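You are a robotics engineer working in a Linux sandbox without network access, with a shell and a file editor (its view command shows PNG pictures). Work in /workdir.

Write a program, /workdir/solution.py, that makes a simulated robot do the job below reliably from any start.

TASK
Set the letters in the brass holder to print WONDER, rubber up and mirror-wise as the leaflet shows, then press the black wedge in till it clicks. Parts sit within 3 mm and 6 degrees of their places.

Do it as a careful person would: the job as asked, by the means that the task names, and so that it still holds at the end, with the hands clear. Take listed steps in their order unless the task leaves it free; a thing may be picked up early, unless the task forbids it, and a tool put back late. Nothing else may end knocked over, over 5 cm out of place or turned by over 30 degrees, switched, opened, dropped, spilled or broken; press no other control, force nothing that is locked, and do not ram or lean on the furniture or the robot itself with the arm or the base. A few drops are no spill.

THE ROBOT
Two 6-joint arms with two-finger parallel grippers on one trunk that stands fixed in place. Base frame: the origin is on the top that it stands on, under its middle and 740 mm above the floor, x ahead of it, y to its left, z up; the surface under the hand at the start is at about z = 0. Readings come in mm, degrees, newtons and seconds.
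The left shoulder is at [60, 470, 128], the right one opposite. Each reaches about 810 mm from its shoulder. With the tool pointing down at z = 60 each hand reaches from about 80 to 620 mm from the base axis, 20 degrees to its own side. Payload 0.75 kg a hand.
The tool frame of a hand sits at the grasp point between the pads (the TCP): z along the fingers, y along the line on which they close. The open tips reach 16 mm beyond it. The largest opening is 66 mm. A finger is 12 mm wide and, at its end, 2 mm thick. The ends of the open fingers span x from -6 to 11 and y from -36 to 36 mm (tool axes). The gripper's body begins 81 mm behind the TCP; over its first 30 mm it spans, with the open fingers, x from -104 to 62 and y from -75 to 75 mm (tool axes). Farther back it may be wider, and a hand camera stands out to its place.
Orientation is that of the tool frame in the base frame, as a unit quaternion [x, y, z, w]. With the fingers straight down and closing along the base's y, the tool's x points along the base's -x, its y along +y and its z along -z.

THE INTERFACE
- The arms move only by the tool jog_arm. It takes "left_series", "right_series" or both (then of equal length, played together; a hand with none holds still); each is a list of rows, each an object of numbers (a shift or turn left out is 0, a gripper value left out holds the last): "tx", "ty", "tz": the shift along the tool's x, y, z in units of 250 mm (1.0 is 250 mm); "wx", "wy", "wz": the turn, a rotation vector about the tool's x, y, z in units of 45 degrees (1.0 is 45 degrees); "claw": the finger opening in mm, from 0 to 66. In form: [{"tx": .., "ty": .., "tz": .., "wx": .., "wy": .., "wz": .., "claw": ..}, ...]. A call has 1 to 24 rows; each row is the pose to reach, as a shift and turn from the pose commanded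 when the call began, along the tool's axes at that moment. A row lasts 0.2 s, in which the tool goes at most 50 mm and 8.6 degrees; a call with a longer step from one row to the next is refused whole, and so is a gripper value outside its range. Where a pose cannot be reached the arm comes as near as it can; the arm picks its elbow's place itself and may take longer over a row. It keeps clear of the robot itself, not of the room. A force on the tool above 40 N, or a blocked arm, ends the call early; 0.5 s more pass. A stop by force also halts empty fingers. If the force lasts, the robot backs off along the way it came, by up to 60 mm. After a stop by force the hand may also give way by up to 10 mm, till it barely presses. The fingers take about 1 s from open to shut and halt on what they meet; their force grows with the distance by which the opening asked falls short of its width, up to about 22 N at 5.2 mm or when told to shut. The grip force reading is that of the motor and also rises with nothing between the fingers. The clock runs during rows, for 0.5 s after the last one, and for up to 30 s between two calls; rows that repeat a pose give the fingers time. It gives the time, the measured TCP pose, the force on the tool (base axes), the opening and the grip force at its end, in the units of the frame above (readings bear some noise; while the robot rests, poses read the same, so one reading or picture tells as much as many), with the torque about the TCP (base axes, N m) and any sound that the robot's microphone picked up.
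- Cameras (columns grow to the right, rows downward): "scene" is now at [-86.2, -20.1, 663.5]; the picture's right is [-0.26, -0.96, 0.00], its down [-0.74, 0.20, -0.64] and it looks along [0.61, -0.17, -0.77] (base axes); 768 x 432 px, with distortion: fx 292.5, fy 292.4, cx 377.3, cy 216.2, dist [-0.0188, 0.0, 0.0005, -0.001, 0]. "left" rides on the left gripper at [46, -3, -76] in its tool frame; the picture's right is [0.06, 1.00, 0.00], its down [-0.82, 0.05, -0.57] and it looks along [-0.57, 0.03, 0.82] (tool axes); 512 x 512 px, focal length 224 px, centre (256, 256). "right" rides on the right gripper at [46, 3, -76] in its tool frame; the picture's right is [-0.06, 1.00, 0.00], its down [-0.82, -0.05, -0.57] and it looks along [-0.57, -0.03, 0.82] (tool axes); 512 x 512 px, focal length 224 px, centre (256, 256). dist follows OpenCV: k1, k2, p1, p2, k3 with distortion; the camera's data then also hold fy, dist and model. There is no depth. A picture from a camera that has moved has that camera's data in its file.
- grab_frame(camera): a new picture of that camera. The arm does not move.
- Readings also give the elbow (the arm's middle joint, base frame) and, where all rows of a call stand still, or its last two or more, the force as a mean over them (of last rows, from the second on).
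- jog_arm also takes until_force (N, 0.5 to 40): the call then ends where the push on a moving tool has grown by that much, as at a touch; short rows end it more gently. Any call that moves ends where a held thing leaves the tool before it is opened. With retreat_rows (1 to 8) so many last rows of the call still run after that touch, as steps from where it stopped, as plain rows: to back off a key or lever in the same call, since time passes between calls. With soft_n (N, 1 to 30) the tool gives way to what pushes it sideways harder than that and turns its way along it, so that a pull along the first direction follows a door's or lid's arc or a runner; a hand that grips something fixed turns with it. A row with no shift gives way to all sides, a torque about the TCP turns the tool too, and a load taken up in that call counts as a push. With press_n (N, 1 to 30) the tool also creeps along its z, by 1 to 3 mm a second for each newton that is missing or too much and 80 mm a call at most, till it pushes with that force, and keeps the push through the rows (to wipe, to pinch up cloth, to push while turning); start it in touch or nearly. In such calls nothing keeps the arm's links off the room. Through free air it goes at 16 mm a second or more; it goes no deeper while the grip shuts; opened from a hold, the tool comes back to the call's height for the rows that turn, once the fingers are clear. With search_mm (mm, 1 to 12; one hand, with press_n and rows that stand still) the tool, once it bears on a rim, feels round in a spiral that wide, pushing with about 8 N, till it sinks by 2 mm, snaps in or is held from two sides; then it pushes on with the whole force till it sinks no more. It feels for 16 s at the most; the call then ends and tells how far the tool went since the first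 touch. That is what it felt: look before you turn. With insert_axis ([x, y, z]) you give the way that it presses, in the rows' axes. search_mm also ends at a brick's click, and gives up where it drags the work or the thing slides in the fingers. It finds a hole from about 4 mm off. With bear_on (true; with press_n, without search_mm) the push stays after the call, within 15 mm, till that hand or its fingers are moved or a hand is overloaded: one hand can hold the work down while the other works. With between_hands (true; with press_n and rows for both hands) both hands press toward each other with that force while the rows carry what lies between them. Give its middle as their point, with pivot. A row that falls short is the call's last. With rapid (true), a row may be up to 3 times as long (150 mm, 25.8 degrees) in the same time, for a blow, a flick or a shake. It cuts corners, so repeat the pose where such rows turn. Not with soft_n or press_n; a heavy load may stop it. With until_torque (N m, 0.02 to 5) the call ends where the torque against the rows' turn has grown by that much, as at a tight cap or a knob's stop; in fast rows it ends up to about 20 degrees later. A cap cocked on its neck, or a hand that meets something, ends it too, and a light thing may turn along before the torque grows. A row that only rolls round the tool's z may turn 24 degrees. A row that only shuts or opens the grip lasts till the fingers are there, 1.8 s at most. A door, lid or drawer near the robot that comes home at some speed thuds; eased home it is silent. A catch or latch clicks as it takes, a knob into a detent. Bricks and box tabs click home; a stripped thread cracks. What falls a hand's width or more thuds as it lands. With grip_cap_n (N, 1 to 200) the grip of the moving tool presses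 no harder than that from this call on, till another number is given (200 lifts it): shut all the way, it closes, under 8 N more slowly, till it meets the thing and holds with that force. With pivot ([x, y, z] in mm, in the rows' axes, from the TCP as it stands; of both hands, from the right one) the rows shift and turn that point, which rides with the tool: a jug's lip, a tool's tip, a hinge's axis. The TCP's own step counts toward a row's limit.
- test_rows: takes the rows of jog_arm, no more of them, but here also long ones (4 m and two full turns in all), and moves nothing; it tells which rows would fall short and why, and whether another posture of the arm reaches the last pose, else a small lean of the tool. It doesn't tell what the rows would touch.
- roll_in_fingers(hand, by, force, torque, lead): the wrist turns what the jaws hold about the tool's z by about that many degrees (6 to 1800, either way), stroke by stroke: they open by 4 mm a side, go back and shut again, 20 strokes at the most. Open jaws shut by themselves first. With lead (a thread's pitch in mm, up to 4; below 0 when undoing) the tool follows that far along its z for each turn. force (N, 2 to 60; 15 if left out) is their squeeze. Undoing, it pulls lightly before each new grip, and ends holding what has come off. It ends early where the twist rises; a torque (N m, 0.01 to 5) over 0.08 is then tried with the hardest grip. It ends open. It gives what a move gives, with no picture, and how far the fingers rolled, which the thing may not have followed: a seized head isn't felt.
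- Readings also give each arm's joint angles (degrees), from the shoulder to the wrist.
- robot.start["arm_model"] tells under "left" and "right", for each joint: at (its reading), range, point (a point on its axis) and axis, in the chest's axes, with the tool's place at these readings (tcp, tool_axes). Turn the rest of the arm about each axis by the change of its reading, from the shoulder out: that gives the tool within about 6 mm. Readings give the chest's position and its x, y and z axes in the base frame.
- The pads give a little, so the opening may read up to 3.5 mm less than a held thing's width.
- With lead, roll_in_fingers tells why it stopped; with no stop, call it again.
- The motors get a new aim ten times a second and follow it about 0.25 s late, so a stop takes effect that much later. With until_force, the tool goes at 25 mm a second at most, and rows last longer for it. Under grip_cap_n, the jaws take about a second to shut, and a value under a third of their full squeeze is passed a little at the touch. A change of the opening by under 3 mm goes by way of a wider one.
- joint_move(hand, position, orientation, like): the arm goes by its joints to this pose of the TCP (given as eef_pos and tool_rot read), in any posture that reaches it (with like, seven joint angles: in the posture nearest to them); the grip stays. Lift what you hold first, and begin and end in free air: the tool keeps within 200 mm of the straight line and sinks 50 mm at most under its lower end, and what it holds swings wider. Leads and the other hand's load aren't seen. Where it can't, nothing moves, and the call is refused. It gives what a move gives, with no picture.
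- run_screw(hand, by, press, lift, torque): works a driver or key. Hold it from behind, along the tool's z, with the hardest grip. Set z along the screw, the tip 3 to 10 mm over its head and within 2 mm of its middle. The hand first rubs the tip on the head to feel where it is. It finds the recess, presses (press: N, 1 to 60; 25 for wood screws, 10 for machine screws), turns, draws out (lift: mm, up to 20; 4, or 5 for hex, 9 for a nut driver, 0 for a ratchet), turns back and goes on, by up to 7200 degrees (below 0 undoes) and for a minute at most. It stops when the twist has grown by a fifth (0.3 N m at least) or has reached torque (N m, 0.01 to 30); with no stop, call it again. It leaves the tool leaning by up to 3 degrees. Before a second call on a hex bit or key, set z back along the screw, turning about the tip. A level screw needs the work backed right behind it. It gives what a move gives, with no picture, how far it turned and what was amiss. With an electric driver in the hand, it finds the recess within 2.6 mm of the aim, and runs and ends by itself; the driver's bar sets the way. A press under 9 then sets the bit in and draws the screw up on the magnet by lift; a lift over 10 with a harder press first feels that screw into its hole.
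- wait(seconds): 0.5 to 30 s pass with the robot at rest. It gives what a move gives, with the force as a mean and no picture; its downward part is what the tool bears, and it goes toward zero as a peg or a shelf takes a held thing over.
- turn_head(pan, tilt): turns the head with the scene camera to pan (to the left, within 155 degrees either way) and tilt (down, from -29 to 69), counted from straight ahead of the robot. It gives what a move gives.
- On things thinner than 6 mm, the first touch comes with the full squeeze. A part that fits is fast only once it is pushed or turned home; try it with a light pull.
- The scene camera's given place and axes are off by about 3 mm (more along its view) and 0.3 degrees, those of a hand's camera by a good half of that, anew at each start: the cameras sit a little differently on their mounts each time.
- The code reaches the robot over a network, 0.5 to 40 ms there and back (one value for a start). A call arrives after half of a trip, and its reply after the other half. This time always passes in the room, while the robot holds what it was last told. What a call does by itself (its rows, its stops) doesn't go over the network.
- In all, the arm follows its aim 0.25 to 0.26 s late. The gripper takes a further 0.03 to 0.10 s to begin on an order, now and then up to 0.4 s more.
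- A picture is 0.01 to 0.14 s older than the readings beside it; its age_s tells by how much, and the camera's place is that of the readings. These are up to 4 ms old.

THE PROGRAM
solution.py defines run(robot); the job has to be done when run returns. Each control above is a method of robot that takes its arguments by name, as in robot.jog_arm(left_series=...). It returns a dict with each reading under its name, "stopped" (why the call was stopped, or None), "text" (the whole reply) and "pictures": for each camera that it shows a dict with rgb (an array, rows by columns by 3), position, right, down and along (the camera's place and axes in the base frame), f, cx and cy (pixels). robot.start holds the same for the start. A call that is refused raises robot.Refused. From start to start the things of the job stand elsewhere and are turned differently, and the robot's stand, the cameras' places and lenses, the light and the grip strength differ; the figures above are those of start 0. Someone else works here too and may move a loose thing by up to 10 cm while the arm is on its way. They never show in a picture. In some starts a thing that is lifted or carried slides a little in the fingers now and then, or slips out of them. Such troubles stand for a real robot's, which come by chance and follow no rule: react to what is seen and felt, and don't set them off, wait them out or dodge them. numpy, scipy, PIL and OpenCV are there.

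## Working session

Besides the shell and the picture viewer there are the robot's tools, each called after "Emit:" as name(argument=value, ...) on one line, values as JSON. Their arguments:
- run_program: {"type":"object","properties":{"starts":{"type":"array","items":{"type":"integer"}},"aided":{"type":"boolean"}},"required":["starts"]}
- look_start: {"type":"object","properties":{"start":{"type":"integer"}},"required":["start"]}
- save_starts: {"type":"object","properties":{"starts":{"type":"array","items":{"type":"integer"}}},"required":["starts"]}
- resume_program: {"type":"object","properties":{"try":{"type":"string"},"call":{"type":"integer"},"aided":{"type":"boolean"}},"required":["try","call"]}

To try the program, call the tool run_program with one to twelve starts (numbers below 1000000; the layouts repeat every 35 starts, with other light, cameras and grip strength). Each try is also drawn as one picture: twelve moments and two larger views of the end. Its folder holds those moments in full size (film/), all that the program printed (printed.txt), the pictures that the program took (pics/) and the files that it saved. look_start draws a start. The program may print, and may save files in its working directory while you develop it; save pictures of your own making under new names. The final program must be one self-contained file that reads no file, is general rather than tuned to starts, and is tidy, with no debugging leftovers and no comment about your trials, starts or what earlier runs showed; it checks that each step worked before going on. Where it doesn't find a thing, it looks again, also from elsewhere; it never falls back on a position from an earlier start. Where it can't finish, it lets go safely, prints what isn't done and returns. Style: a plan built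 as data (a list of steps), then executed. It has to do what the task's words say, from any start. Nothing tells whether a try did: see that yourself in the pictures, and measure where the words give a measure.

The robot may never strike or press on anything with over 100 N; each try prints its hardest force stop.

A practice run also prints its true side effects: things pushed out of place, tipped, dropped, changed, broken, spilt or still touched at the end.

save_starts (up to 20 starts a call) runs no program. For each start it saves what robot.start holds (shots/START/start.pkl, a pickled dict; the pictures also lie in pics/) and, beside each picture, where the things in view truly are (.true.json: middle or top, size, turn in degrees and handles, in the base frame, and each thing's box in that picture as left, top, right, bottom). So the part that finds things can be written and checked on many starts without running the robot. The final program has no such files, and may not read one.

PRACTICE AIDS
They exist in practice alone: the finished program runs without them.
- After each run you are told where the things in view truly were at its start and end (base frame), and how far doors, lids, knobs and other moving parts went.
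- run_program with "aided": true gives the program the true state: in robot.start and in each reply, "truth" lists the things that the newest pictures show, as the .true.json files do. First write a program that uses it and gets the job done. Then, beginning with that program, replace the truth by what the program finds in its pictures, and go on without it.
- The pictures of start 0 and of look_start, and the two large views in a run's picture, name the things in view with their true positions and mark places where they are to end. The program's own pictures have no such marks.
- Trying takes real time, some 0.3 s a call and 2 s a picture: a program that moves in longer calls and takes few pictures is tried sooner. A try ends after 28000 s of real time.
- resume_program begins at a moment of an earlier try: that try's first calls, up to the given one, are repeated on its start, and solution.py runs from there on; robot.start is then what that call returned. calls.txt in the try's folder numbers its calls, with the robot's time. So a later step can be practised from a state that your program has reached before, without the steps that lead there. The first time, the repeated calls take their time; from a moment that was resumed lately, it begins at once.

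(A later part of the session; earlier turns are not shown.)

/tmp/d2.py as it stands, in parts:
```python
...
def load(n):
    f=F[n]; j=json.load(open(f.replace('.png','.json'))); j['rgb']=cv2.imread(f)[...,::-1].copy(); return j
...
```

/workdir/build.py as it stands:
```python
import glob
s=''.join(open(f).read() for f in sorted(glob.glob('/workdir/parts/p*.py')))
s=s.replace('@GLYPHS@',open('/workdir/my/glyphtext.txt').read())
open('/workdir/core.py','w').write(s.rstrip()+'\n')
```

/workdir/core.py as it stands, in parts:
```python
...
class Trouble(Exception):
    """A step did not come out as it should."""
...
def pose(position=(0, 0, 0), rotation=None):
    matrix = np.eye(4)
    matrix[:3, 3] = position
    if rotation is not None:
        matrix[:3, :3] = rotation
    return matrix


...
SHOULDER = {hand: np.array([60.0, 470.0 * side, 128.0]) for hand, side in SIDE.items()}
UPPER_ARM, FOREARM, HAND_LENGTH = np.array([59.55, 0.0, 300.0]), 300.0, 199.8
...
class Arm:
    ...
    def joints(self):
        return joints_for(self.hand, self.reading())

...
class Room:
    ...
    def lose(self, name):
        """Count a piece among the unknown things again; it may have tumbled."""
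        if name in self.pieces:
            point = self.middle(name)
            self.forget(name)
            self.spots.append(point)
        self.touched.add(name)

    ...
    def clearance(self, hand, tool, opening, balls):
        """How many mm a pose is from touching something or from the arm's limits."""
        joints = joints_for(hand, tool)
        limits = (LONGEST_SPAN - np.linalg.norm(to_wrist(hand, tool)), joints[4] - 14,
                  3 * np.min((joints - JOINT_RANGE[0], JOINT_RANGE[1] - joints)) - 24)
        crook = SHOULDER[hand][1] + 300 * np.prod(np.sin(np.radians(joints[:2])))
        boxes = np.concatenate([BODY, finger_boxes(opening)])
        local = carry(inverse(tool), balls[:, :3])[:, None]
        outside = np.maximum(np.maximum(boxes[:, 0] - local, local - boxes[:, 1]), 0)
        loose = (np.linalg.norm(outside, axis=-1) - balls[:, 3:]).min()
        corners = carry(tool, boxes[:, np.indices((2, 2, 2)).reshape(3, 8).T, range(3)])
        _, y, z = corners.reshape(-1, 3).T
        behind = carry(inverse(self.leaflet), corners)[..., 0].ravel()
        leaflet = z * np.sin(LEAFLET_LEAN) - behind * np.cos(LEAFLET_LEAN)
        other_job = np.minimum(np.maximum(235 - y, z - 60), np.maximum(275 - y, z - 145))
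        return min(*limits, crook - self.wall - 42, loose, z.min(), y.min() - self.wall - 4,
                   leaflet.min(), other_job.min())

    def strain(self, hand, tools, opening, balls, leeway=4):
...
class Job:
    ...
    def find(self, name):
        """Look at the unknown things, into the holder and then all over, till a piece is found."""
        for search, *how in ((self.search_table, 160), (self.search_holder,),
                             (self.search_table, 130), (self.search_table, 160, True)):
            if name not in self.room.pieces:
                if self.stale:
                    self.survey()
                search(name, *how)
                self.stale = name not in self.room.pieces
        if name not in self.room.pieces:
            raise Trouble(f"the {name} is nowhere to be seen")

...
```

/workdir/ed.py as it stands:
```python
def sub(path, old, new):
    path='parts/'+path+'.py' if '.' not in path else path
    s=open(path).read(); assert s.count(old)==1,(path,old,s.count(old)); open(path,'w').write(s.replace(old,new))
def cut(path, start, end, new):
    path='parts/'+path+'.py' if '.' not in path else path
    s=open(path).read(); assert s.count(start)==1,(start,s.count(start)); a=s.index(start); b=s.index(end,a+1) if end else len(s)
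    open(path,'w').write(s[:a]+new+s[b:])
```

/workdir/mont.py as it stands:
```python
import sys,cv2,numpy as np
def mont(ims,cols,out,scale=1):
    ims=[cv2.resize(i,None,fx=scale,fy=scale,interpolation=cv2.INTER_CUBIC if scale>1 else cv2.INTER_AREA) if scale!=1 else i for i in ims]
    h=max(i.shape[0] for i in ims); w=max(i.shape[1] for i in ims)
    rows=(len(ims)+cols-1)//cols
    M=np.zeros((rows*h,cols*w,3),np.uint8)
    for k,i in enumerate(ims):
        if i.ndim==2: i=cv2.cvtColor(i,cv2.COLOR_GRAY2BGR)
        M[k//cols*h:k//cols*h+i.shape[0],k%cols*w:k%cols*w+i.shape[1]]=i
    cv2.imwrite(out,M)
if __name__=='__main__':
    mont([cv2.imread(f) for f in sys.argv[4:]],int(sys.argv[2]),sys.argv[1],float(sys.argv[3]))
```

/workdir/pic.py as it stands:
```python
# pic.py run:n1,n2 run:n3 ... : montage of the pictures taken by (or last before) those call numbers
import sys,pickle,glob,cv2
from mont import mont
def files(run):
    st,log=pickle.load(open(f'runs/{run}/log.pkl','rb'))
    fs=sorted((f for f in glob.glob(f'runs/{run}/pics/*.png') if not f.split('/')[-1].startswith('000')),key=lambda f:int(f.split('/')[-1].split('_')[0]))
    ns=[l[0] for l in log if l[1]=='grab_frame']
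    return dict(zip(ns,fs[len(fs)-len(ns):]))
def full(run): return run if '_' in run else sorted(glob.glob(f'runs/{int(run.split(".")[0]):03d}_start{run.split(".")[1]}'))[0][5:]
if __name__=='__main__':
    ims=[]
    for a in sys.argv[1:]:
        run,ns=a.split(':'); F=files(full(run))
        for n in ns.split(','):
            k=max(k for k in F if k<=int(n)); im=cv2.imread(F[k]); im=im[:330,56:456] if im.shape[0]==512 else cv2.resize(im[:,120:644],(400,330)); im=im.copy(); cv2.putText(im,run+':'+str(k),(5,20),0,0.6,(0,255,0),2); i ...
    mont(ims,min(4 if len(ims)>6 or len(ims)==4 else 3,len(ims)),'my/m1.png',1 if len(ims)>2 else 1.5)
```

```bash
cd /workdir && cat parts/p2.py
```

```text
# ----------------------------------------------------------------------------------------- vision

RED, YELLOW, DARK, GREY = range(4)               # what sets a thing off; GREY: lighter or darker
CHANNELS = np.array([[1, -1.4, 0.4], [0, 1, -1], [-1 / 3] * 3, [1 / 3] * 3], np.float32)
TABLE, BLACK = 140, 72                           # the latter is darker than any shadow
BRASS = 0.42                                     # yellower than any wood
FAR = 1.5                                        # pixels by which an edge is missed altogether
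FINGER_OUTLINE = np.array([[15.3, 19.3, -20], [8.17, 0.48, 18.24], [-1.29, -0.22, 16.34],
                           [-14.5, 3.45, -20]])
# Of the edge points: the share met, their count, those not on lines along x, and the mean miss.
Fit = namedtuple("Fit", "pose share count across miss")


class Solid:
    """Stacked rectangles (width, depth, z) of one colour; an open end adjoins another solid."""

    def __init__(self, channel, rings, bottom=True, top=True, seam=None, x=0.0):
        self.channel, self.seam = channel, seam
        self.corners = np.array([(x + sx * w / 2, sy * d / 2, z) for w, d, z in rings
                                 for sx, sy in ((1, -1), (1, 1), (-1, 1), (-1, -1))])
        last = len(self.corners) - 4
        self.faces = [(r + i, r + (i + 1) % 4, r + 4 + (i + 1) % 4, r + 4 + i)
                      for r in range(0, last, 4) for i in range(4)]
        self.faces += [(3, 2, 1, 0)] * bottom + [tuple(range(last, last + 4))] * top
        a, b, c = (self.corners[[face[i] for face in self.faces]] for i in range(3))
        self.normals = np.cross(b - a, c - b)
        self.offsets = (self.normals * a).sum(1)

    def outline(self, eye):
        """The edges round the faces in sight, running one way; if grey, also those between."""
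        edges = {(face[i], face[(i + 1) % 4]) for i in range(4)
                 for face in itertools.compress(self.faces, self.normals @ eye > self.offsets)}
        return [(self.corners[i], self.corners[j], self.channel) for i, j in sorted(edges)
                if ((j, i) not in edges or self.channel == GREY and i < j)
                and not self.corners[i, 2] == self.corners[j, 2] == self.seam]


class Shape:
    def __init__(self, *solids):
        self.solids = solids
        self.corners = np.vstack([solid.corners for solid in solids])
        self.middle = (self.corners.min(0) + self.corners.max(0)) / 2

    def outline(self, eye):
        return [edge for solid in self.solids for edge in solid.outline(eye)]

    def resting(self, rotation, x, y, z=0.0):
        """Its pose when it rests at height z, turned so, with its middle over x, y."""
        middle, lowest = carry(rotation, self.middle), carry(rotation, self.corners)[:, 2].min()
        return shift(x - middle[0], y - middle[1], z - lowest) @ rotation


class FilledHolder(Shape):
    """The holder and the rubber of its letters, with or without the ends of the row."""

    def __init__(self, count, slack, row_ends):
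        length, self.row_ends = row_end(count) + CHANNEL_END, row_ends
        rings = [(length, DEPTH, FLOOR + z) for z in (WOOD_TOP, RUBBER_TOP)]
        rubber = Solid(RED, rings, x=slack + length / 2 - CHANNEL_END)
        super().__init__(*HOLDER.solids, *[rubber] * (count > 0))

    def outline(self, eye):
        """The holder's end faces mirror the table, so their upper edges count from all sides."""
        ends = [(a, b, YELLOW) for a, b in HOLDER.corners[4:].reshape(2, 2, 3)]
        return ends + [(a, b, channel) for a, b, channel in super().outline(eye)
                       if a[0] != b[0] or (self.row_ends if channel == RED else a[2] == b[2] < RIM)]


class Fingers:
    """The outline of both fingers in the tool's frame."""
    middle = np.zeros(3)

    def __init__(self, opening):
        one = FINGER_OUTLINE + (0, opening / 2, 0)
        self.sides = one, one * (1, -1, 1)

    def outline(self, _eye):
        return [(a, b, DARK) for line in (self.sides[0], self.sides[1][::-1])
                for a, b in zip(line, line[1:])]


def stamp_shape(width):
    return Shape(Solid(YELLOW, [(width, DEPTH, 0), (width, DEPTH, WOOD_TOP)], top=False,
                       seam=WOOD_TOP),
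                 Solid(RED, [(width, DEPTH, WOOD_TOP), (width, DEPTH, RUBBER_TOP)], bottom=False))


SHAPES = {letter: stamp_shape(WIDTH[letter]) for letter in GLYPHS}
TOPS = {letter: Shape(shape.solids[-1]) for letter, shape in SHAPES.items()}
WEDGE_RINGS = [(WEDGE_FOOT, DEPTH, 0), (WIDTH[WEDGE], DEPTH, WEDGE_TAPER),
               (WIDTH[WEDGE], DEPTH, WEDGE_TOP)]
SHAPES[WEDGE] = Shape(Solid(DARK, WEDGE_RINGS))
TOPS[WEDGE] = Shape(Solid(GREY, WEDGE_RINGS, seam=WEDGE_TAPER))      # for before other dark things
HOLDER = Shape(Solid(YELLOW, [(HOLDER_LENGTH, HOLDER_WIDTH, z) for z in (SOLE, RIM)]))


def remap(image, pixels):
    grid = np.float32(pixels).reshape(len(pixels), -1, 2)
    values = cv2.remap(image, grid, None, cv2.INTER_LINEAR, borderMode=cv2.BORDER_REPLICATE)
    return values.reshape(pixels.shape[:-1] + image.shape[2:])


def likeness(a, b):
    a, b = a - a.mean(), b - b.mean()
    return float((a * b).sum() / (np.linalg.norm(a) * np.linalg.norm(b) + 1e-9))


def spread_of(place, tilt):
    """How far a guess at a resting piece may be off, about and along its own axes."""
    up = abs(place[2, :3])
    return np.r_[tilt + (6 - tilt) * up, 4 + up]


def weight_of(fit):
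    return (FAR - fit.miss) * fit.count ** 0.2


def lying(name, point, rests):
    """The poses of a piece that rests in one of these ways at a point, turned anyhow."""
    return [SHAPES[name].resting(turn(z=yaw) @ rest, *point[:2])
            for rest in rests for yaw in range(0, 180 if abs(rest[2, 2]) > 0.5 else 360, 12)]


def camera_pose(picture):
    axes = np.array([picture["right"], picture["down"], picture["along"]]).T
    return pose(picture["position"], Rotation.from_matrix(axes).as_matrix())


class View:
    """A picture, balanced so that the table is a middle grey, and its camera's pose."""

    def __init__(self, picture, camera):
        self.camera = camera
        self.focal = np.array([picture["f"], picture.get("fy", picture["f"])])
        self.centre = np.array([picture["cx"], picture["cy"]]) - 0.5
        rgb = np.float32(picture["rgb"])
        if "dist" in picture:
            lens = np.eye(3)
            lens[[0, 1], [0, 1]], lens[:2, 2] = self.focal, self.centre
            rgb = cv2.undistort(rgb, lens, np.array(picture["dist"], float))
        lit = rgb[::4, ::4].reshape(-1, 3)
        lit = lit[lit.min(1) > 0.55 * np.percentile(lit.min(1), 85)]
        tint = np.median(lit / lit.mean(1, keepdims=True), 0)
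        self.rgb = np.float32(rgb * TABLE / (tint * np.median(lit.mean(1))))
        self.channels = self.rgb @ CHANNELS.T
        soft = cv2.GaussianBlur(self.channels, (0, 0), 0.8)
        self.grey = soft[..., GREY]
        self.redness = soft[..., RED] / (self.grey + 20)
        self.yellowness = soft[..., YELLOW] / (self.grey + 20)
        self.warmth = self.redness + 1.4 * self.yellowness
        darkness = 0.5 - self.grey / (2 * TABLE)
        self.tints = np.clip(np.dstack([self.redness, self.yellowness, darkness, darkness]), 0, 0.5)
        self.blind = np.ones(rgb.shape[:2], np.uint8)
        self.blind[5:-5, 5:-5] = 0

    def project(self, points):
        local = carry(inverse(self.camera), points)
        return self.focal * local[..., :2] / np.maximum(local[..., 2:], 5) + self.centre

    def drop(self, pixels, z):
        """The points at height z that these pixels show."""
        flat = (np.asarray(pixels, float) - self.centre) / self.focal
        rays = np.concatenate([flat, np.ones_like(flat[..., :1])], -1) @ self.camera[:3, :3].T
        eye = self.camera[:3, 3]
        return eye + rays * (z - eye[2]) / np.minimum(rays[..., 2:], -1e-3)

    def cover(self, mask, points, margin=4):
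        """Paint the outline of a convex thing into a mask."""
        hull = cv2.convexHull(np.int32(np.clip(self.project(points), -4000, 4000)))
        cv2.fillConvexPoly(mask, hull, 1)
        if margin:
            cv2.polylines(mask, [hull], True, 1, 2 * margin)
        return mask

    def hide_fingers(self, tool, opening):
        for side in Fingers(opening).sides:
            outer, tip, heel, inner = self.project(carry(tool, side))
            away = np.sign(outer[0] - tip[0]) * 600
            edge = np.int32([outer + (away, -70), outer, tip, heel, heel + 8 * (inner - heel),
                             outer + (away, 600)])
            cv2.fillPoly(self.blind, [edge], 1)
            cv2.polylines(self.blind, [edge], True, 1, 7)
        self.blind[470:] = 1

    def hidden(self, pixels, blind=None):
        blind = self.blind if blind is None else blind
        pixels = np.int32(np.clip(pixels + 0.5, 0, np.array(blind.shape[::-1]) - 1))
        return blind[pixels[..., 1], pixels[..., 0]] > 0

    def sample(self, image, points):
        return remap(image, self.project(points))

    def edge_points(self, shape, place, blind, spacing=5):
        """Points along the outline in view: in the shape's frame, their direction and channel."""
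        found = [np.zeros((0, 7))]
        for a, b, channel in shape.outline(carry(inverse(place), self.camera[:3, 3])):
            part = np.linspace(0, 1, 60)
            pixels = self.project(carry(place, a + np.outer(part, b - a)))
            run = np.r_[0, np.cumsum(np.minimum(np.hypot(*np.diff(pixels, axis=0).T), 30))]
            count = int((run[-1] - 4) / spacing)
            if count > 0:
                part = np.interp(2 + (np.arange(count) + 0.5) * (run[-1] - 4) / count, run, part)
                way = np.r_[(b - a) / np.linalg.norm(b - a), channel]
                found.append(np.c_[a + np.outer(part, b - a), np.tile(way, (count, 1))])
        found = np.vstack(found)
        found = found[~self.hidden(self.project(carry(place, found[:, :3])), blind)]
        return found[:, :3], found[:, 3:6], np.int32(found[:, 6])

    def find_edges(self, place, points, ways, channels, reach, on_brass):
        """Seek each edge across its line, where its channel falls off toward the outside."""
        pixels = self.project(carry(place, points))
        along = self.project(carry(place, points + 0.1 * ways)) - pixels
        along /= np.linalg.norm(along, axis=1, keepdims=True) + 1e-9
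        outward = along[:, ::-1] * (-1, 1)
        steps = np.arange(-reach - 2, reach + 2.01, 0.25)
        grid = (pixels[:, None, None] + steps[:, None, None] * outward[:, None, None]
                + np.arange(-2, 3)[:, None] * along[:, None, None])
        index = np.arange(len(points))
        profile = remap(self.channels, grid).mean(2)[index, :, channels]
        dull = points[:, 2] == SOLE              # the holder's sides are much paler than its rim
        profile[dull] = np.minimum(profile[dull], 24)
        fall = -4 * gaussian_filter1d(profile, 2.4, axis=1, order=1)[:, 7:-7]
        either_way = (channels == GREY) | on_brass & (channels == YELLOW)
        fall[either_way] = abs(fall[either_way])
        steps, middle = steps[8:-8], fall[:, 1:-1]
        peaks = np.where((middle > fall[:, :-2]) & (middle >= fall[:, 2:]), middle, 0)
        best = np.argmax(peaks * np.exp(-0.5 * (steps / reach) ** 2), 1)
        a, b, c = (fall[index, best + i] for i in range(3))
        offset = steps[best] + 0.125 * (a - c) / np.minimum(a - 2 * b + c, -1e-6)
        clear = peaks[index, best] > np.where(channels >= DARK, 7, 3)
        return pixels + np.where(clear, offset, 0)[:, None] * outward, outward, clear

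    def fit(self, shape, guess, spread, reaches=(6, 4, 3, 2, 2), blind=None, on_brass=False):
        """Lay a shape's outline on the picture's edges.

        spread tells how far the guess may be off: turns about, then shifts along its own axes.
        """
        def moved(change):
            rotation = spin(change[:3])
            return guess @ pose(shape.middle + change[3:] - rotation @ shape.middle, rotation)

        change, firmness = np.zeros(6), np.diag(np.power(spread, -2.0))
        for reach in reaches:
            points, ways, channels = self.edge_points(shape, moved(change), blind)
            if len(points) < 4:
                return Fit(guess, 0.0, 0, 0, FAR)
            edges, outward, clear = self.find_edges(moved(change), points, ways, channels, reach,
                                                    on_brass)

            def misses(change):
                return ((self.project(carry(moved(change), points)) - edges) * outward).sum(1)

            slopes = np.array([misses(change + 0.01 * step) - misses(change - 0.01 * step)
                               for step in np.eye(6)]).T / 0.02
            for scale in (reach / 2, reach / 3, reach / 4):
                miss = misses(change)
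                weighed = slopes.T * clear / (1 + (miss / scale) ** 2) ** 2 / (0.2 * reach) ** 2
                change = change - np.linalg.solve(weighed @ slopes + firmness,
                                                  weighed @ miss + firmness @ change)
        miss = np.where(clear, np.minimum(abs(misses(change)), FAR), FAR)
        met = miss < 1.0
        return Fit(moved(change), met.mean(), met.sum(), met[abs(ways[:, 0]) < 0.5].sum(),
                   miss.mean())

    def contrasts(self, shape, places, blind, gap):
        """For poses round the middle one, how sharply a shape's colours lie inside its outline."""
        guess = places[len(places) // 2]
        points, ways, channels = self.edge_points(shape, guess, np.zeros_like(self.blind), 7)
        if not len(points):
            return np.zeros(len(places))
        ends = np.einsum("nij,kpj->knpi", places[:, :3, :3], np.array([points, points + ways]))
        pixels, ahead = self.project(ends + places[:, None, :3, 3])
        outward = (ahead - pixels)[..., ::-1] * (-1, 1)
        outward *= gap / (np.linalg.norm(outward, axis=-1, keepdims=True) + 1e-9)
        seen = ~self.hidden(pixels, blind)
        step = remap(self.tints, pixels - outward) - remap(self.tints, pixels + outward)
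        step = step[:, np.arange(len(points)), channels]
        step = np.where(channels == GREY, abs(step), step)
        return (step * seen).sum(1) / (seen.sum(1) + 0.15 * len(points))

    def best_outline(self, shape, places, blind=None, gap=2.5):
        """Of poses round the middle one, that which suits the picture best."""
        distance = np.linalg.norm(places[:, :3, 3] - places[len(places) // 2, :3, 3], axis=1)
        scores = self.contrasts(shape, places, blind, gap)
        return places[np.argmax((scores + 1e-6) * (400 - distance))]

    def blobs(self, mask, least):
        """The pixels of each connected patch of a mask."""
        _, labels, stats, _ = cv2.connectedComponentsWithStats(np.uint8(mask))
        return [np.argwhere(labels[y:y + h, x:x + w] == i)[:, ::-1] + (x, y)
                for i, (x, y, w, h, area) in enumerate(stats) if i and area >= least]

    def cluttered(self):
        """The blind pixels, and those of dark things much larger than the wedge."""
        radius = self.focal[0] * 32 / self.camera[2, 3]
        core = cv2.distanceTransform(np.uint8(self.grey < BLACK + 9), cv2.DIST_L2, 5) > radius
        return self.blind | (cv2.distanceTransform(np.uint8(~core), cv2.DIST_L2, 5) < radius + 3)

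    def things(self, where, least):
        """The patches of wood and rubber, and the small black patches beside them."""
        brass = cv2.erode(np.uint8(self.yellowness > 0.5), np.ones((3, 3)))
        where = where & (cv2.dilate(brass, np.ones((9, 9))) == 0)
        warm, taken = self.blobs(where & (self.warmth > 0.25), least), self.cluttered()
        for pixels in warm:
            self.cover(taken, self.drop(pixels, 0), 3)
        thin = np.ones((1 + 2 * int(self.focal[0] * 3 / self.camera[2, 3]),) * 2)
        black = np.uint8(where & (taken == 0) & (self.grey < BLACK))
        return warm, self.blobs(cv2.morphologyEx(black, cv2.MORPH_OPEN, thin), least)

    def ground(self):
        """The point of the table behind each pixel."""
        return self.drop(np.moveaxis(np.indices(self.grey.shape)[::-1], 0, -1), 0)

    def shows(self, point, radius=0.0):
        """Whether what lies round a point is in the clear, and seen from steeply above."""
        ray = self.camera[:3, 3] - point
        around = point + radius * np.array([[1, 0, 0], [0, 1, 0], [-1, 0, 0], [0, -1, 0]])
        return np.hypot(*ray[:2]) < 1.1 * ray[2] and not self.hidden(self.project(around)).any()

    def face(self, place, width, z=GLYPH_TOP - 0.3):
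        """The ink on a stamp's top, laid out like the glyphs."""
        ticks = (np.arange(14) - 6.5) / 16
        points = np.stack(np.broadcast_arrays(ticks * width, -ticks[:, None] * DEPTH, z), -1)
        return -self.sample(self.rgb, carry(place, points))[..., 0]

    def reads(self, letter, place):
        return likeness(self.face(place, WIDTH[letter]), GLYPHS[letter])

    def label(self, letter, place):
        """How much better index letters show on the y sides of a stamp than on its x sides."""
        eye, marks = carry(inverse(place), self.camera[:3, 3]), 0.0
        for axis, sign in ((1, 1), (0, -1)):
            half = (WIDTH[letter], DEPTH)[axis] / 2
            slant = (abs(eye[axis]) - half) / np.linalg.norm(eye)
            if slant > 0.15:
                points = np.zeros((15, 15, 3))
                points[..., axis] = np.sign(eye[axis]) * half
                points[..., 1 - axis] = np.linspace(-5, 5, 15)
                points[..., 2] = np.linspace(9, 22, 15)[:, None]
                wood = self.sample(self.grey, carry(place, points))
                marks += sign * (wood.std(1).mean() / wood.mean() - 0.04)
        return marks

    def rubber_tops(self):
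        """Guesses at the pose of each red top: (pose, extent along x, extent along y)."""
        red = cv2.morphologyEx(np.uint8(self.redness > 0.26), cv2.MORPH_CLOSE, np.ones((5, 5)))
        for pixels in self.blobs(red, 60):
            points = self.drop(pixels, RUBBER_TOP - 0.6)
            (x, y), (a, b), yaw = cv2.minAreaRect(np.float32(points[:, :2]))
            if 10 < min(a, b) and max(a, b) < 38 and self.hidden(pixels).mean() < 0.15:
                yield upright(x, y, yaw), a, b

    def read_stamp(self, top, a, b, tilt):
        """Which letter a red top shows: (letter, fit), or None."""
        guesses = []
        for quarter, letter in itertools.product(range(4), GLYPHS):
            if quarter < 2 or letter not in TWO_WAY:
                place, (along, across) = top @ turn(z=90 * quarter), ((a, b), (b, a))[quarter % 2]
                misfit = abs(np.log(along / across * DEPTH / WIDTH[letter]))
                guesses.append((self.reads(letter, place) - misfit, letter, place))
        results = []
        for _, letter, place in sorted(guesses, key=lambda guess: -guess[0])[:4]:
            fit = self.fit(SHAPES[letter], place, spread_of(place, tilt), (4, 3, 2, 2))
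            match = self.reads(letter, fit.pose)
            if match > 0.68 and fit.share > 0.55:
                hint = np.clip(self.label(letter, fit.pose), -0.05, 0.05) * (letter == "O")
                results.append((match + 0.2 * fit.share + hint, letter, fit))
        return max(results, key=lambda result: result[0])[1:] if results else None

    def make_out(self, shape, guesses, tilt, least):
        """The fit of a piece near one of these poses, if it meets the least share; else None."""
        blind, ticks, peaks = self.cluttered(), np.linspace(-13.5, 13.5, 19), []
        for guess in guesses:
            places = nudges(guess, ticks, ticks, [0])
            scores = self.contrasts(shape, places, blind, 2)
            best = scores == maximum_filter(scores.reshape(len(ticks), -1), 5).ravel()
            peaks += zip(scores[best], places[best])
        fits = [self.fit(shape, place, spread_of(place, tilt), (4, 3, 2, 2), blind)
                for _, place in sorted(peaks, key=lambda peak: -peak[0])[:10]]
        fit = max(fits, key=weight_of)
        return fit if fit.share > least and fit.count > 6 else None
```

```bash
cd /workdir && python3 pic.py 49.169:179,181,184,442,444,446,453,467; awk '$1>=556 && $1<=592' runs/049_start169/res.txt | cut -c1-210 | grep -v "fit make"
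```

```text
557   966   take -> E True w 21.0
558   966     SLID [-7.5 -0.5  3.4] [-0.9 45.  -0. ] {}
558   966  pick -> E right w 21.0 direct 0 hold [-16.6   0.2  11.8] pitch -101
558   966  put_down E
559   969   STOP stopped in row 11 (right hand): the held thing left the tool; the commanded pose is now the measured one
559   969   !! put_down stopped in row 11 (right hand): the held thing left the tool; the commanded pose is now the measured one
559   969  recover 
564   975  survey -> wedge(361,-277,164) A(267,-24,-86) D(169,-4,-121) S(342,-405,88) N(299,-198,177) W(306,-105,-37) O(179,-135,168) strangers [(286, 228), (250, -231), (414, 218), (318, 227), (254, 227)] H [4
564   975  pick E
566   978   study -> wedge(360,-277,162) A(267,-24,-86) D(169,-4,-121) S(342,-405,88) O(171,-128,170) W(297,-99,-36) strangers [(286, 228), (414, 218), (318, 227), (254, 227), (246, -221), (293, -169)] off [-0.
568   980   study -> wedge(360,-277,162) A(267,-24,-86) D(169,-4,-121) S(342,-405,88) W(296,-99,-37) O(170,-131,170) strangers [(286, 228), (414, 218), (318, 227), (254, 227), (246, -221), (292, -170)] off [-0.
573   993   study -> wedge(360,-277,162) A(267,-24,-86) D(169,-4,-121) S(342,-405,88) W(296,-99,-37) O(170,-131,170) strangers [(246, -221), (292, -170), (397, 224), (293, 231)] off [-0.1  0.4  0.4  1.8  0.3 -5
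575   995   study -> wedge(360,-277,162) A(267,-24,-86) D(169,-4,-121) S(342,-405,88) W(296,-99,-37) O(170,-131,170) strangers [(246, -221), (292, -170), (397, 224), (292, 232)] off [-0.1  0.4  0.4  1.8  0.3 -5
577   998   study -> wedge(360,-277,162) A(267,-24,-86) D(169,-4,-121) S(342,-405,88) W(296,-99,-37) O(170,-131,170) strangers [(246, -221), (292, -170), (299, 230)] off [-0.1  0.4  0.4  1.8  0.3 -5.3]
582  1010   study -> wedge(360,-277,162) A(267,-24,-86) D(169,-4,-121) S(342,-405,88) W(296,-99,-37) O(170,-131,170) E(257,-231,-132,L90) strangers [(292, -170), (299, 230), (282, -170)] off [-0.5 -0.4 -0.4 -0.
582  1010   sight_piece -> [ 252.8 -233.8    7. ] [ 43.8 -99.1 -99.1] true [ 249. -230.    0.] [ 0.  0. 49.]
584  1012   sight_piece -> [ 254.4 -235.9    6.3] [ 44.  -98.9 -98.9] true [ 249. -230.    0.] [ 0.  0. 49.]
587  1017   take -> E True w 13.8
588  1017     HOLD UNSURE {}
588  1017  pick -> E right w 13.8 direct 0 hold [ 0.  16.5 18.6] pitch 54
588  1017  put_down E
591  1027     HOLD UNSURE {}
```

View /workdir/my/m1.png

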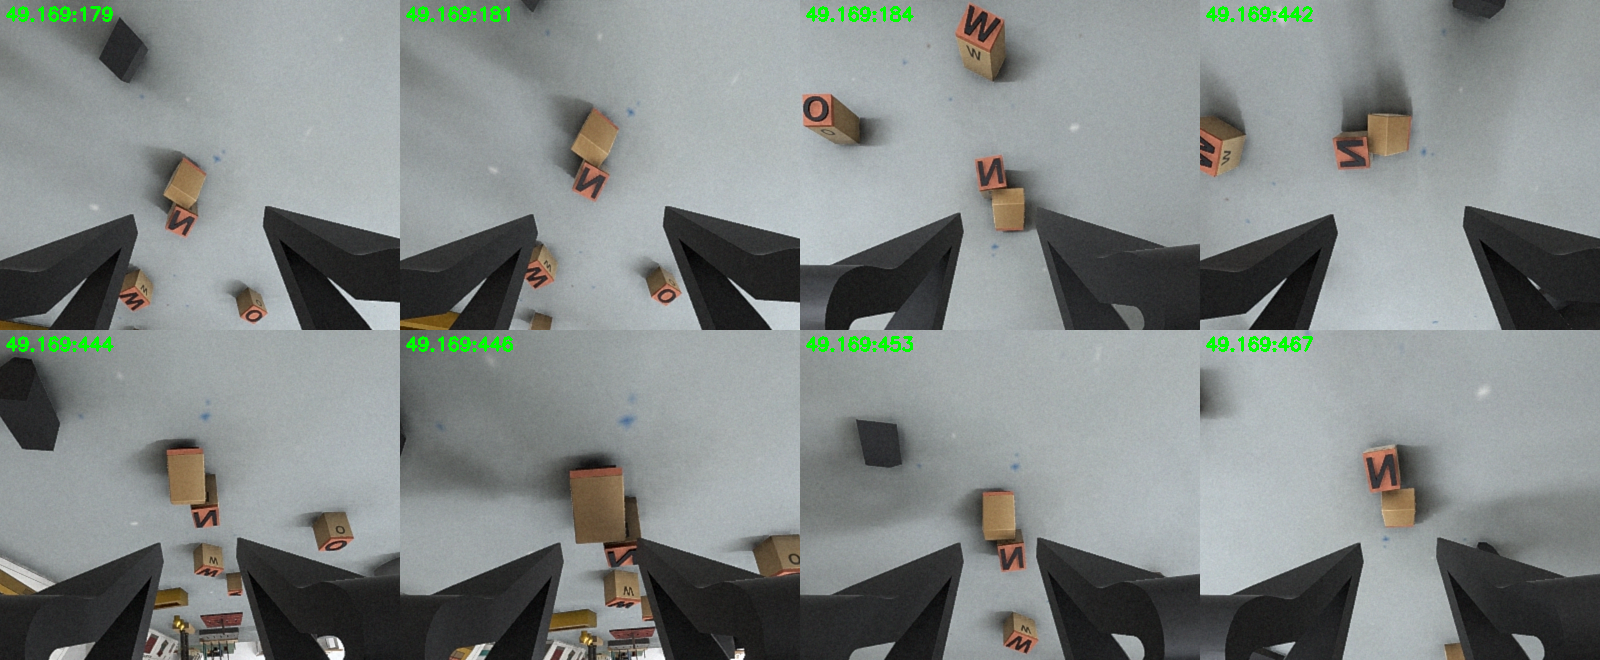

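```bash
cd /workdir && awk '$1>=944 && $1<=960' runs/049_start169/res.txt | cut -c1-260 | grep -v "fit make"; python3 - <<'E'
import pickle,numpy as np
np.set_printoptions(suppress=True,precision=1,linewidth=200)
st,log=pickle.load(open('runs/049_start169/log.pkl','rb'))
from core import *
for n,name,k,o in log:
    if 944<=n<=959 and name!='test_rows' and 'right_eef_pos' in o:
        T=pose(o['right_eef_pos'],Rotation.from_quat(o['right_tool_rot']).as_matrix())
        print(n,name,len(k.get('right_series',[])),o['right_eef_pos'],o['right_joint angles'],o['right_force'],o['right_ft_torque'],o['right_elbow'],'z',T[:3,2],'x',T[:3,0],o['stopped'] and 'STOP')
E
grep -n "" /dev/null; python3 pic.py 49.169:948,950,952,958
```

```text
944  1619   study -> wedge(362,-279,165) O(170,-134,170) A(269,-26,-87) W(294,-103,-36) S(335,-407,89) strangers [(285, 228), (324, 221), (291, -173)] off [-0.7 -0.3 -0.3 -0.7  1.8 -1.6]
950  1623   LEANT ['the right upper arm leant on something, up to 8 N']
951  1623   study -> wedge(362,-279,165) O(170,-134,170) A(269,-26,-87) W(294,-103,-36) S(335,-407,89) strangers [(285, 228), (324, 221), (291, -173)] off [-0.7 -0.3 -0.3 -0.7  1.8 -1.6]
953  1624   LEANT ['the right upper arm leant on something, up to 11 N']
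953  1624   STOP stopped in row 4 (right hand): the arm was blocked; the commanded pose is now the measured one
953  1624   !! pick stopped in row 4 (right hand): the arm was blocked; the commanded pose is now the measured one
953  1624  recover 
953  1624  pick N
955  1626   LEANT ['the right upper arm leant on something, up to 15 N']
955  1626   STOP stopped in row 3 (right hand): the arm was blocked; the commanded pose is now the measured one
955  1626   !! pick stopped in row 3 (right hand): the arm was blocked; the commanded pose is now the measured one
955  1626  recover 
955  1626  pick N
959  1629   study -> wedge(362,-279,165) A(269,-26,-87) S(335,-407,89) W(295,-102,-36) O(170,-135,168) strangers [(285, 228), (324, 221), (291, -172)] off [-0.7 -0.3 -0.3 -0.7  1.8 -1.6]
950 jog_arm 13 [161.9, -364.0, 118.0] [21.5, -40.1, 0.0, 147.2, 18.6, 75.4, -101.7] [3.5, 1.8, -0.1] [0.02, -0.1, -0.01] [-78.1, -523.8, 396.1] z [-0.1  0.3 -1. ] x [ 0.4 -0.8 -0.3] None
953 jog_arm 14 [170.2, -357.8, 116.4] [23.1, -36.9, 0.0, 145.8, 18.2, 73.8, -101.1] [1.8, 1.1, -0.1] [-0.03, -0.06, -0.03] [-61.8, -522.0, 404.0] z [-0.1  0.3 -1. ] x [ 0.5 -0.8 -0.3] STOP
955 jog_arm 10 [176.4, -352.4, 116.9] [24.7, -35.3, 0.0, 144.7, 17.8, 72.5, -99.8] [1.2, 1.6, -0.7] [-0.05, -0.09, 0.0] [-52.9, -522.0, 406.9] z [-0.1  0.3 -1. ] x [ 0.5 -0.8 -0.3] STOP
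957 jog_arm 10 [262.0, -159.9, 115.6] [56.4, 4.4, 0.0, 106.6, 1.1, 66.8, -92.5] [-1.1, -2.5, 0.2] [0.08, -0.03, -0.03] [106.2, -402.2, 423.0] z [ 0.  0. -1.] x [ 0.9 -0.5 -0. ] None
958 joint_move 0 [264.2, -159.6, 111.7] [56.4, 5.4, 0.0, 106.1, 0.6, 67.2, -92.6] [-0.5, -2.2, -1.0] [0.06, 0.01, -0.01] [108.0, -397.1, 421.1] z [ 0.  0. -1.] x [ 0.9 -0.5 -0. ] None
```

View /workdir/my/m1.png

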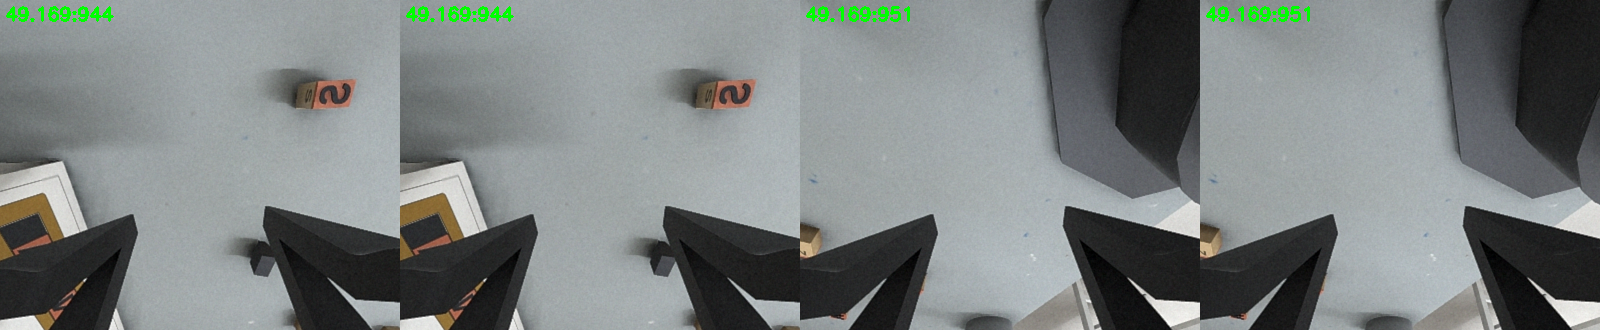

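```bash
cd /workdir && cat > b2.py <<'E'
import pickle,glob,numpy as np
np.set_printoptions(suppress=True,precision=1,linewidth=200)
rows=[]
for f in sorted(glob.glob('runs/*/log.pkl')):
    try: st,log=pickle.load(open(f,'rb'))
    except Exception: continue
    S=[t for l in [(0,0,0,st)]+list(log) if isinstance(l[-1],dict) for t in (l[-1].get('truth') or []) if t['name']=='letter s stamp']
    if not S: continue
    dy=round((S[0]['centre'][1]+410)/50)*50
    for l in log:
        o=l[-1]
        if len(l)<4 or l[1] not in('jog_arm','joint_move'): continue
        q=o['right_joint angles']; le=[x for x in o['text'].splitlines() if 'leant' in x]
        c=-470+300*np.sin(np.radians(q[0]))*np.sin(np.radians(q[1]))
        rows.append((f[5:-8],l[0],dy,q[0],q[1],c-dy,o['right_elbow'][1]-dy,le))
print(len(rows))
for r in rows:
    if r[-1]: print(r[:5],'crook %.0f elbow %.0f'%r[5:7],r[-1])
for a in range(-30,100,10):
    sel=sorted((r for r in rows if a<=r[3]<a+10 and not r[-1]),key=lambda r:r[5])[:3]
    print(a,[(r[0],r[2],r[3],r[4],round(r[5])) for r in sel])
E
python3 b2.py | cut -c1-220
```

```text
35024
('012_start0', 29, 0, 63.9, -22.0) crook -571 elbow -521 ['the right upper arm leant on something, up to 12 N']
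('012_start0', 30, 0, 63.8, -21.5) crook -569 elbow -519 ['the right upper arm leant on something, up to 13 N']
('012_start0', 37, 0, 63.8, -22.0) crook -571 elbow -521 ['the right upper arm leant on something, up to 43 N']
('012_start0', 43, 0, 62.3, -22.0) crook -570 elbow -521 ['the right upper arm leant on something, up to 12 N']
('012_start0', 44, 0, 62.3, -22.0) crook -570 elbow -520 ['the right upper arm leant on something, up to 14 N']
('012_start0', 51, 0, 62.6, -22.0) crook -570 elbow -521 ['the right upper arm leant on something, up to 36 N']
('012_start0', 55, 0, 62.4, -22.0) crook -570 elbow -521 ['the right upper arm leant on something, up to 11 N']
('012_start0', 57, 0, 62.4, -22.0) crook -570 elbow -521 ['the right upper arm leant on something, up to 20 N']
('012_start0', 58, 0, 62.5, -22.0) crook -570 elbow -521 ['the right upper arm leant on something, up to 20 N']
('012_start0', 65, 0, 62.6, -22.0) crook -570 elbow -521 ['the right upper arm leant on something, up to 35 N']
('012_start0', 71, 0, 61.8, -22.1) crook -569 elbow -521 ['the right upper arm leant on something, up to 17 N']
('012_start0', 72, 0, 62.1, -21.6) crook -568 elbow -518 ['the right upper arm leant on something, up to 17 N']
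('012_start0', 79, 0, 62.1, -22.0) crook -569 elbow -521 ['the right upper arm leant on something, up to 37 N']
('031_start10', 652, 0, 27.3, -30.7) crook -540 elbow -517 ['the right upper arm leant on something, up to 19 N']
('031_start10', 723, 0, 32.1, -12.9) crook -506 elbow -475 ['the right upper arm leant on something, up to 10 N']
('049_start169', 950, 0, 21.5, -40.1) crook -541 elbow -524 ['the right upper arm leant on something, up to 8 N']
('049_start169', 953, 0, 23.1, -36.9) crook -541 elbow -522 ['the right upper arm leant on something, up to 11 N']
('049_start169', 955, 0, 24.7, -35.3) crook -542 elbow -522 ['the right upper arm leant on something, up to 15 N']
-30 [('036_start133', -50, -21.3, -8.3, -404), ('036_start133', -50, -21.3, -8.4, -404), ('027_start57', -50, -23.4, -8.1, -403)]
-20 [('036_start134', 0, -10.5, -37.7, -437), ('036_start134', 0, -10.7, -37.3, -436), ('036_start134', 0, -10.7, -37.5, -436)]
-10 [('049_start169', 0, -2.7, 13.5, -473), ('034_start105', 0, -4.6, 6.7, -473), ('036_start130', 0, -2.9, 10.5, -473)]
0 [('036_start130', 0, 8.6, -33.2, -495), ('049_start169', 0, 8.5, -31.8, -493), ('036_start130', 0, 8.3, -31.9, -493)]
10 [('031_start10', 0, 18.8, -38.7, -530), ('031_start10', 0, 18.8, -38.5, -530), ('033_start12', 0, 16.9, -42.9, -529)]
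20 [('049_start169', 0, 25.4, -33.2, -540), ('049_start169', 0, 26.0, -32.0, -540), ('049_start169', 0, 29.7, -26.9, -537)]
30 [('049_start169', 0, 31.9, -28.5, -546), ('019_start16', 0, 34.9, -25.9, -545), ('022_start27', 0, 34.6, -26.1, -545)]
40 [('024_start30', 0, 49.0, -21.2, -552), ('018_start6', 0, 48.7, -20.5, -549), ('035_start122', 0, 43.6, -21.7, -546)]
50 [('034_start114', -50, 50.5, -37.6, -561), ('049_start149', -50, 52.5, -36.2, -561), ('026_start79', -50, 52.1, -35.8, -558)]
60 [('012_start0', 0, 63.8, -22.0, -571), ('012_start0', 0, 62.3, -22.0, -570), ('012_start0', 0, 61.8, -22.1, -569)]
70 [('019_start16', 0, 70.1, -16.9, -552), ('017_start6', 0, 74.0, -15.6, -548), ('018_start6', 0, 79.0, -15.2, -547)]
80 [('036_start136', 0, 85.0, -17.0, -557), ('036_start136', 0, 84.0, -16.9, -557), ('036_start136', 0, 84.6, -16.7, -556)]
90 [('024_start31', 0, 91.8, -16.3, -554), ('024_start31', 0, 92.1, -16.0, -553), ('022_start20', 0, 90.7, -15.4, -550)]
```

```bash
cd /workdir && cat plan1.py && python3 - <<'E'
from ed import *
sub('p4','''        crook = SHOULDER[hand][1] + 300 * np.prod(np.sin(np.radians(joints[:2])))
''','''        swing, shoulder = np.radians(joints[:2])
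        crook = (SHOULDER[hand][1] + UPPER_ARM[2] * np.sin(swing) * np.sin(shoulder)
                 - max(42, 62 * np.cos(swing)))  # the upper arm's corner, toward the wall
''')
sub('p4','''        return min(*limits, crook - self.wall - 42, loose, z.min(), y.min() - self.wall - 4,
                   leaflet.min(), other_job.min())
''','''        return min(*limits, crook - self.wall, loose, z.min(), y.min() - self.wall - 4,
                   leaflet.min(), other_job.min())
''')
sub('p5','''        if name not in self.room.pieces:
            raise Trouble(f"the {name} is nowhere to be seen")
''','''        if name not in self.room.pieces:
            self.room.lose(name)                 # another piece may have knocked it over
            raise Trouble(f"the {name} is nowhere to be seen")
''')
E
python3 build.py
```

```text
import sys,pickle,time; from core import *; from tab import truth
np.set_printoptions(suppress=True,precision=1,linewidth=200)
NAMES={c:f'letter {c.lower()} stamp' for c in 'WONDERAS'}; NAMES['wedge']='locking wedge'
class A:
    def __init__(s,h): s.h=h
    def tool(s): return upright(395,SHOULDER[s.h][1],0,230)@DOWN
    def can_take(s,t,m=0): return True
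def room_for(s):
    T=truth(s); st=pickle.load(open(f'shots/{s}/start.pkl','rb')); room=Room({h:A(h) for h in SIDE})
    p=st['pictures']['scene']; room.map_bounds(View(p,camera_pose(p)))
    h=T['brass letter holder']; room.holder=upright(*h['centre'][:2],h['yaw'])
    for n,k in NAMES.items():
        if k in T: room.pieces[n]=upright(*T[k]['centre'][:2],T[k]['yaw'])
    return room
if __name__=='__main__':
  for s in map(int,sys.argv[1:]):
    room=room_for(s); out=[]; t=time.time()
    for name in ROW:
        if name not in room.pieces: out.append(name+'?'); room.row.append(name); continue
        txt=name[0]
        for k in range(5):
            piece=room.pieces[name]; way=room.best_pick(name,piece)
            if way is None: txt+=' NOPICK'; break
            hand,hold,direct=way; txt+=' %s%.0f'%(hand[0],pitch_of(hold)); hold=gripped(name,hold,0); del room.pieces[name]
            if direct:
                st=room.setting(hand,name,hold,8); txt+='(%.1f,%.0f)'%(st.cost,st.end-slot(name)); room.slack=st.end-slot(name); break
            goal=room.stopover(hand,name,hold,piece)
            if goal is None: txt+=' NOROOM'; break
            room.note(name,goal); room.stopovers.append(name); txt+='>'
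        else: txt+=' LOOP'
        room.pieces.pop(name,None); room.row.append(name); out.append(txt)
    print(s,'|'.join(out),'%.0fs'%(time.time()-t),flush=True)
```

```bash
cd /workdir && (OMP_NUM_THREADS=1 timeout 500 python3 plan1.py $(seq 0 2 34) > my/pa.txt & OMP_NUM_THREADS=1 timeout 500 python3 plan1.py $(seq 1 2 33) > my/pb.txt; wait); cat my/pa.txt my/pb.txt | sort -n | cut -c1-200
```

```text
0 R r24(0.0,0)|E r12(0.0,0)|D r-0(0.0,0)|N r-0(0.0,0)|O r-0(0.0,0)|W r-0(0.0,0)|w r-0(2.8,0) 1s
2 R r-0(0.0,0)|E r-0(0.0,0)|D r-0(0.0,0)|N r-0(0.0,0)|O r-0(0.0,0)|W r-0(0.0,0)|w r-0(0.0,0) 0s
4 R r-0(0.0,0)|E r-0(0.0,0)|D r-0(0.0,0)|N r-0(0.0,0)|O r-0(0.0,0)|W r-0(0.0,0)|w r-0(0.0,0) 0s
6 R r-24(0.0,0)|E r-0(0.0,0)|D r-0(0.0,0)|N r-0(0.0,0)|O r-0(0.0,0)|W r-0(0.0,0)|w r-0(0.0,0) 0s
8 R r-0(0.7,0)|E r-0(0.7,0)|D r-0(0.7,0)|N r-0(0.7,0)|O r-0(0.7,0)|W r-0(0.0,0)|w l-0(0.5,0) 0s
10 R r-12(0.0,0)|E r-12(0.0,0)|D r12(0.4,0)|N r12(1.3,0)|O r24(0.0,0)|W r34(0.0,0)|w r-12(0.0,0) 1s
12 R r-0(0.0,0)|E r-0(0.0,0)|D r-0(0.0,0)|N r-0(0.0,0)|O r-0(0.0,0)|W r-12(0.8,0)|w r-0(0.0,0) 0s
14 R r-0(0.0,0)|E r-0(0.0,0)|D r12(0.0,0)|N r-0(0.0,0)|O r-0(0.0,0)|W r-0(0.0,0)|w r-0(0.0,0) 0s
Traceback (most recent call last):
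  File "/workdir/plan1.py", line 27, in <module>
    goal=room.stopover(hand,name,hold,piece)
  File "/workdir/core.py", line 1265, in stopover
    opening, least, best = self.arms[hand].value("grip_width"), np.inf, None
                           ^^^^^^^^^^^^^^^^^^^^^
AttributeError: 'A' object has no attribute 'value'
Traceback (most recent call last):
  File "/workdir/plan1.py", line 27, in <module>
    goal=room.stopover(hand,name,hold,piece)
  File "/workdir/core.py", line 1265, in stopover
    opening, least, best = self.arms[hand].value("grip_width"), np.inf, None
                           ^^^^^^^^^^^^^^^^^^^^^
AttributeError: 'A' object has no attribute 'value'
```

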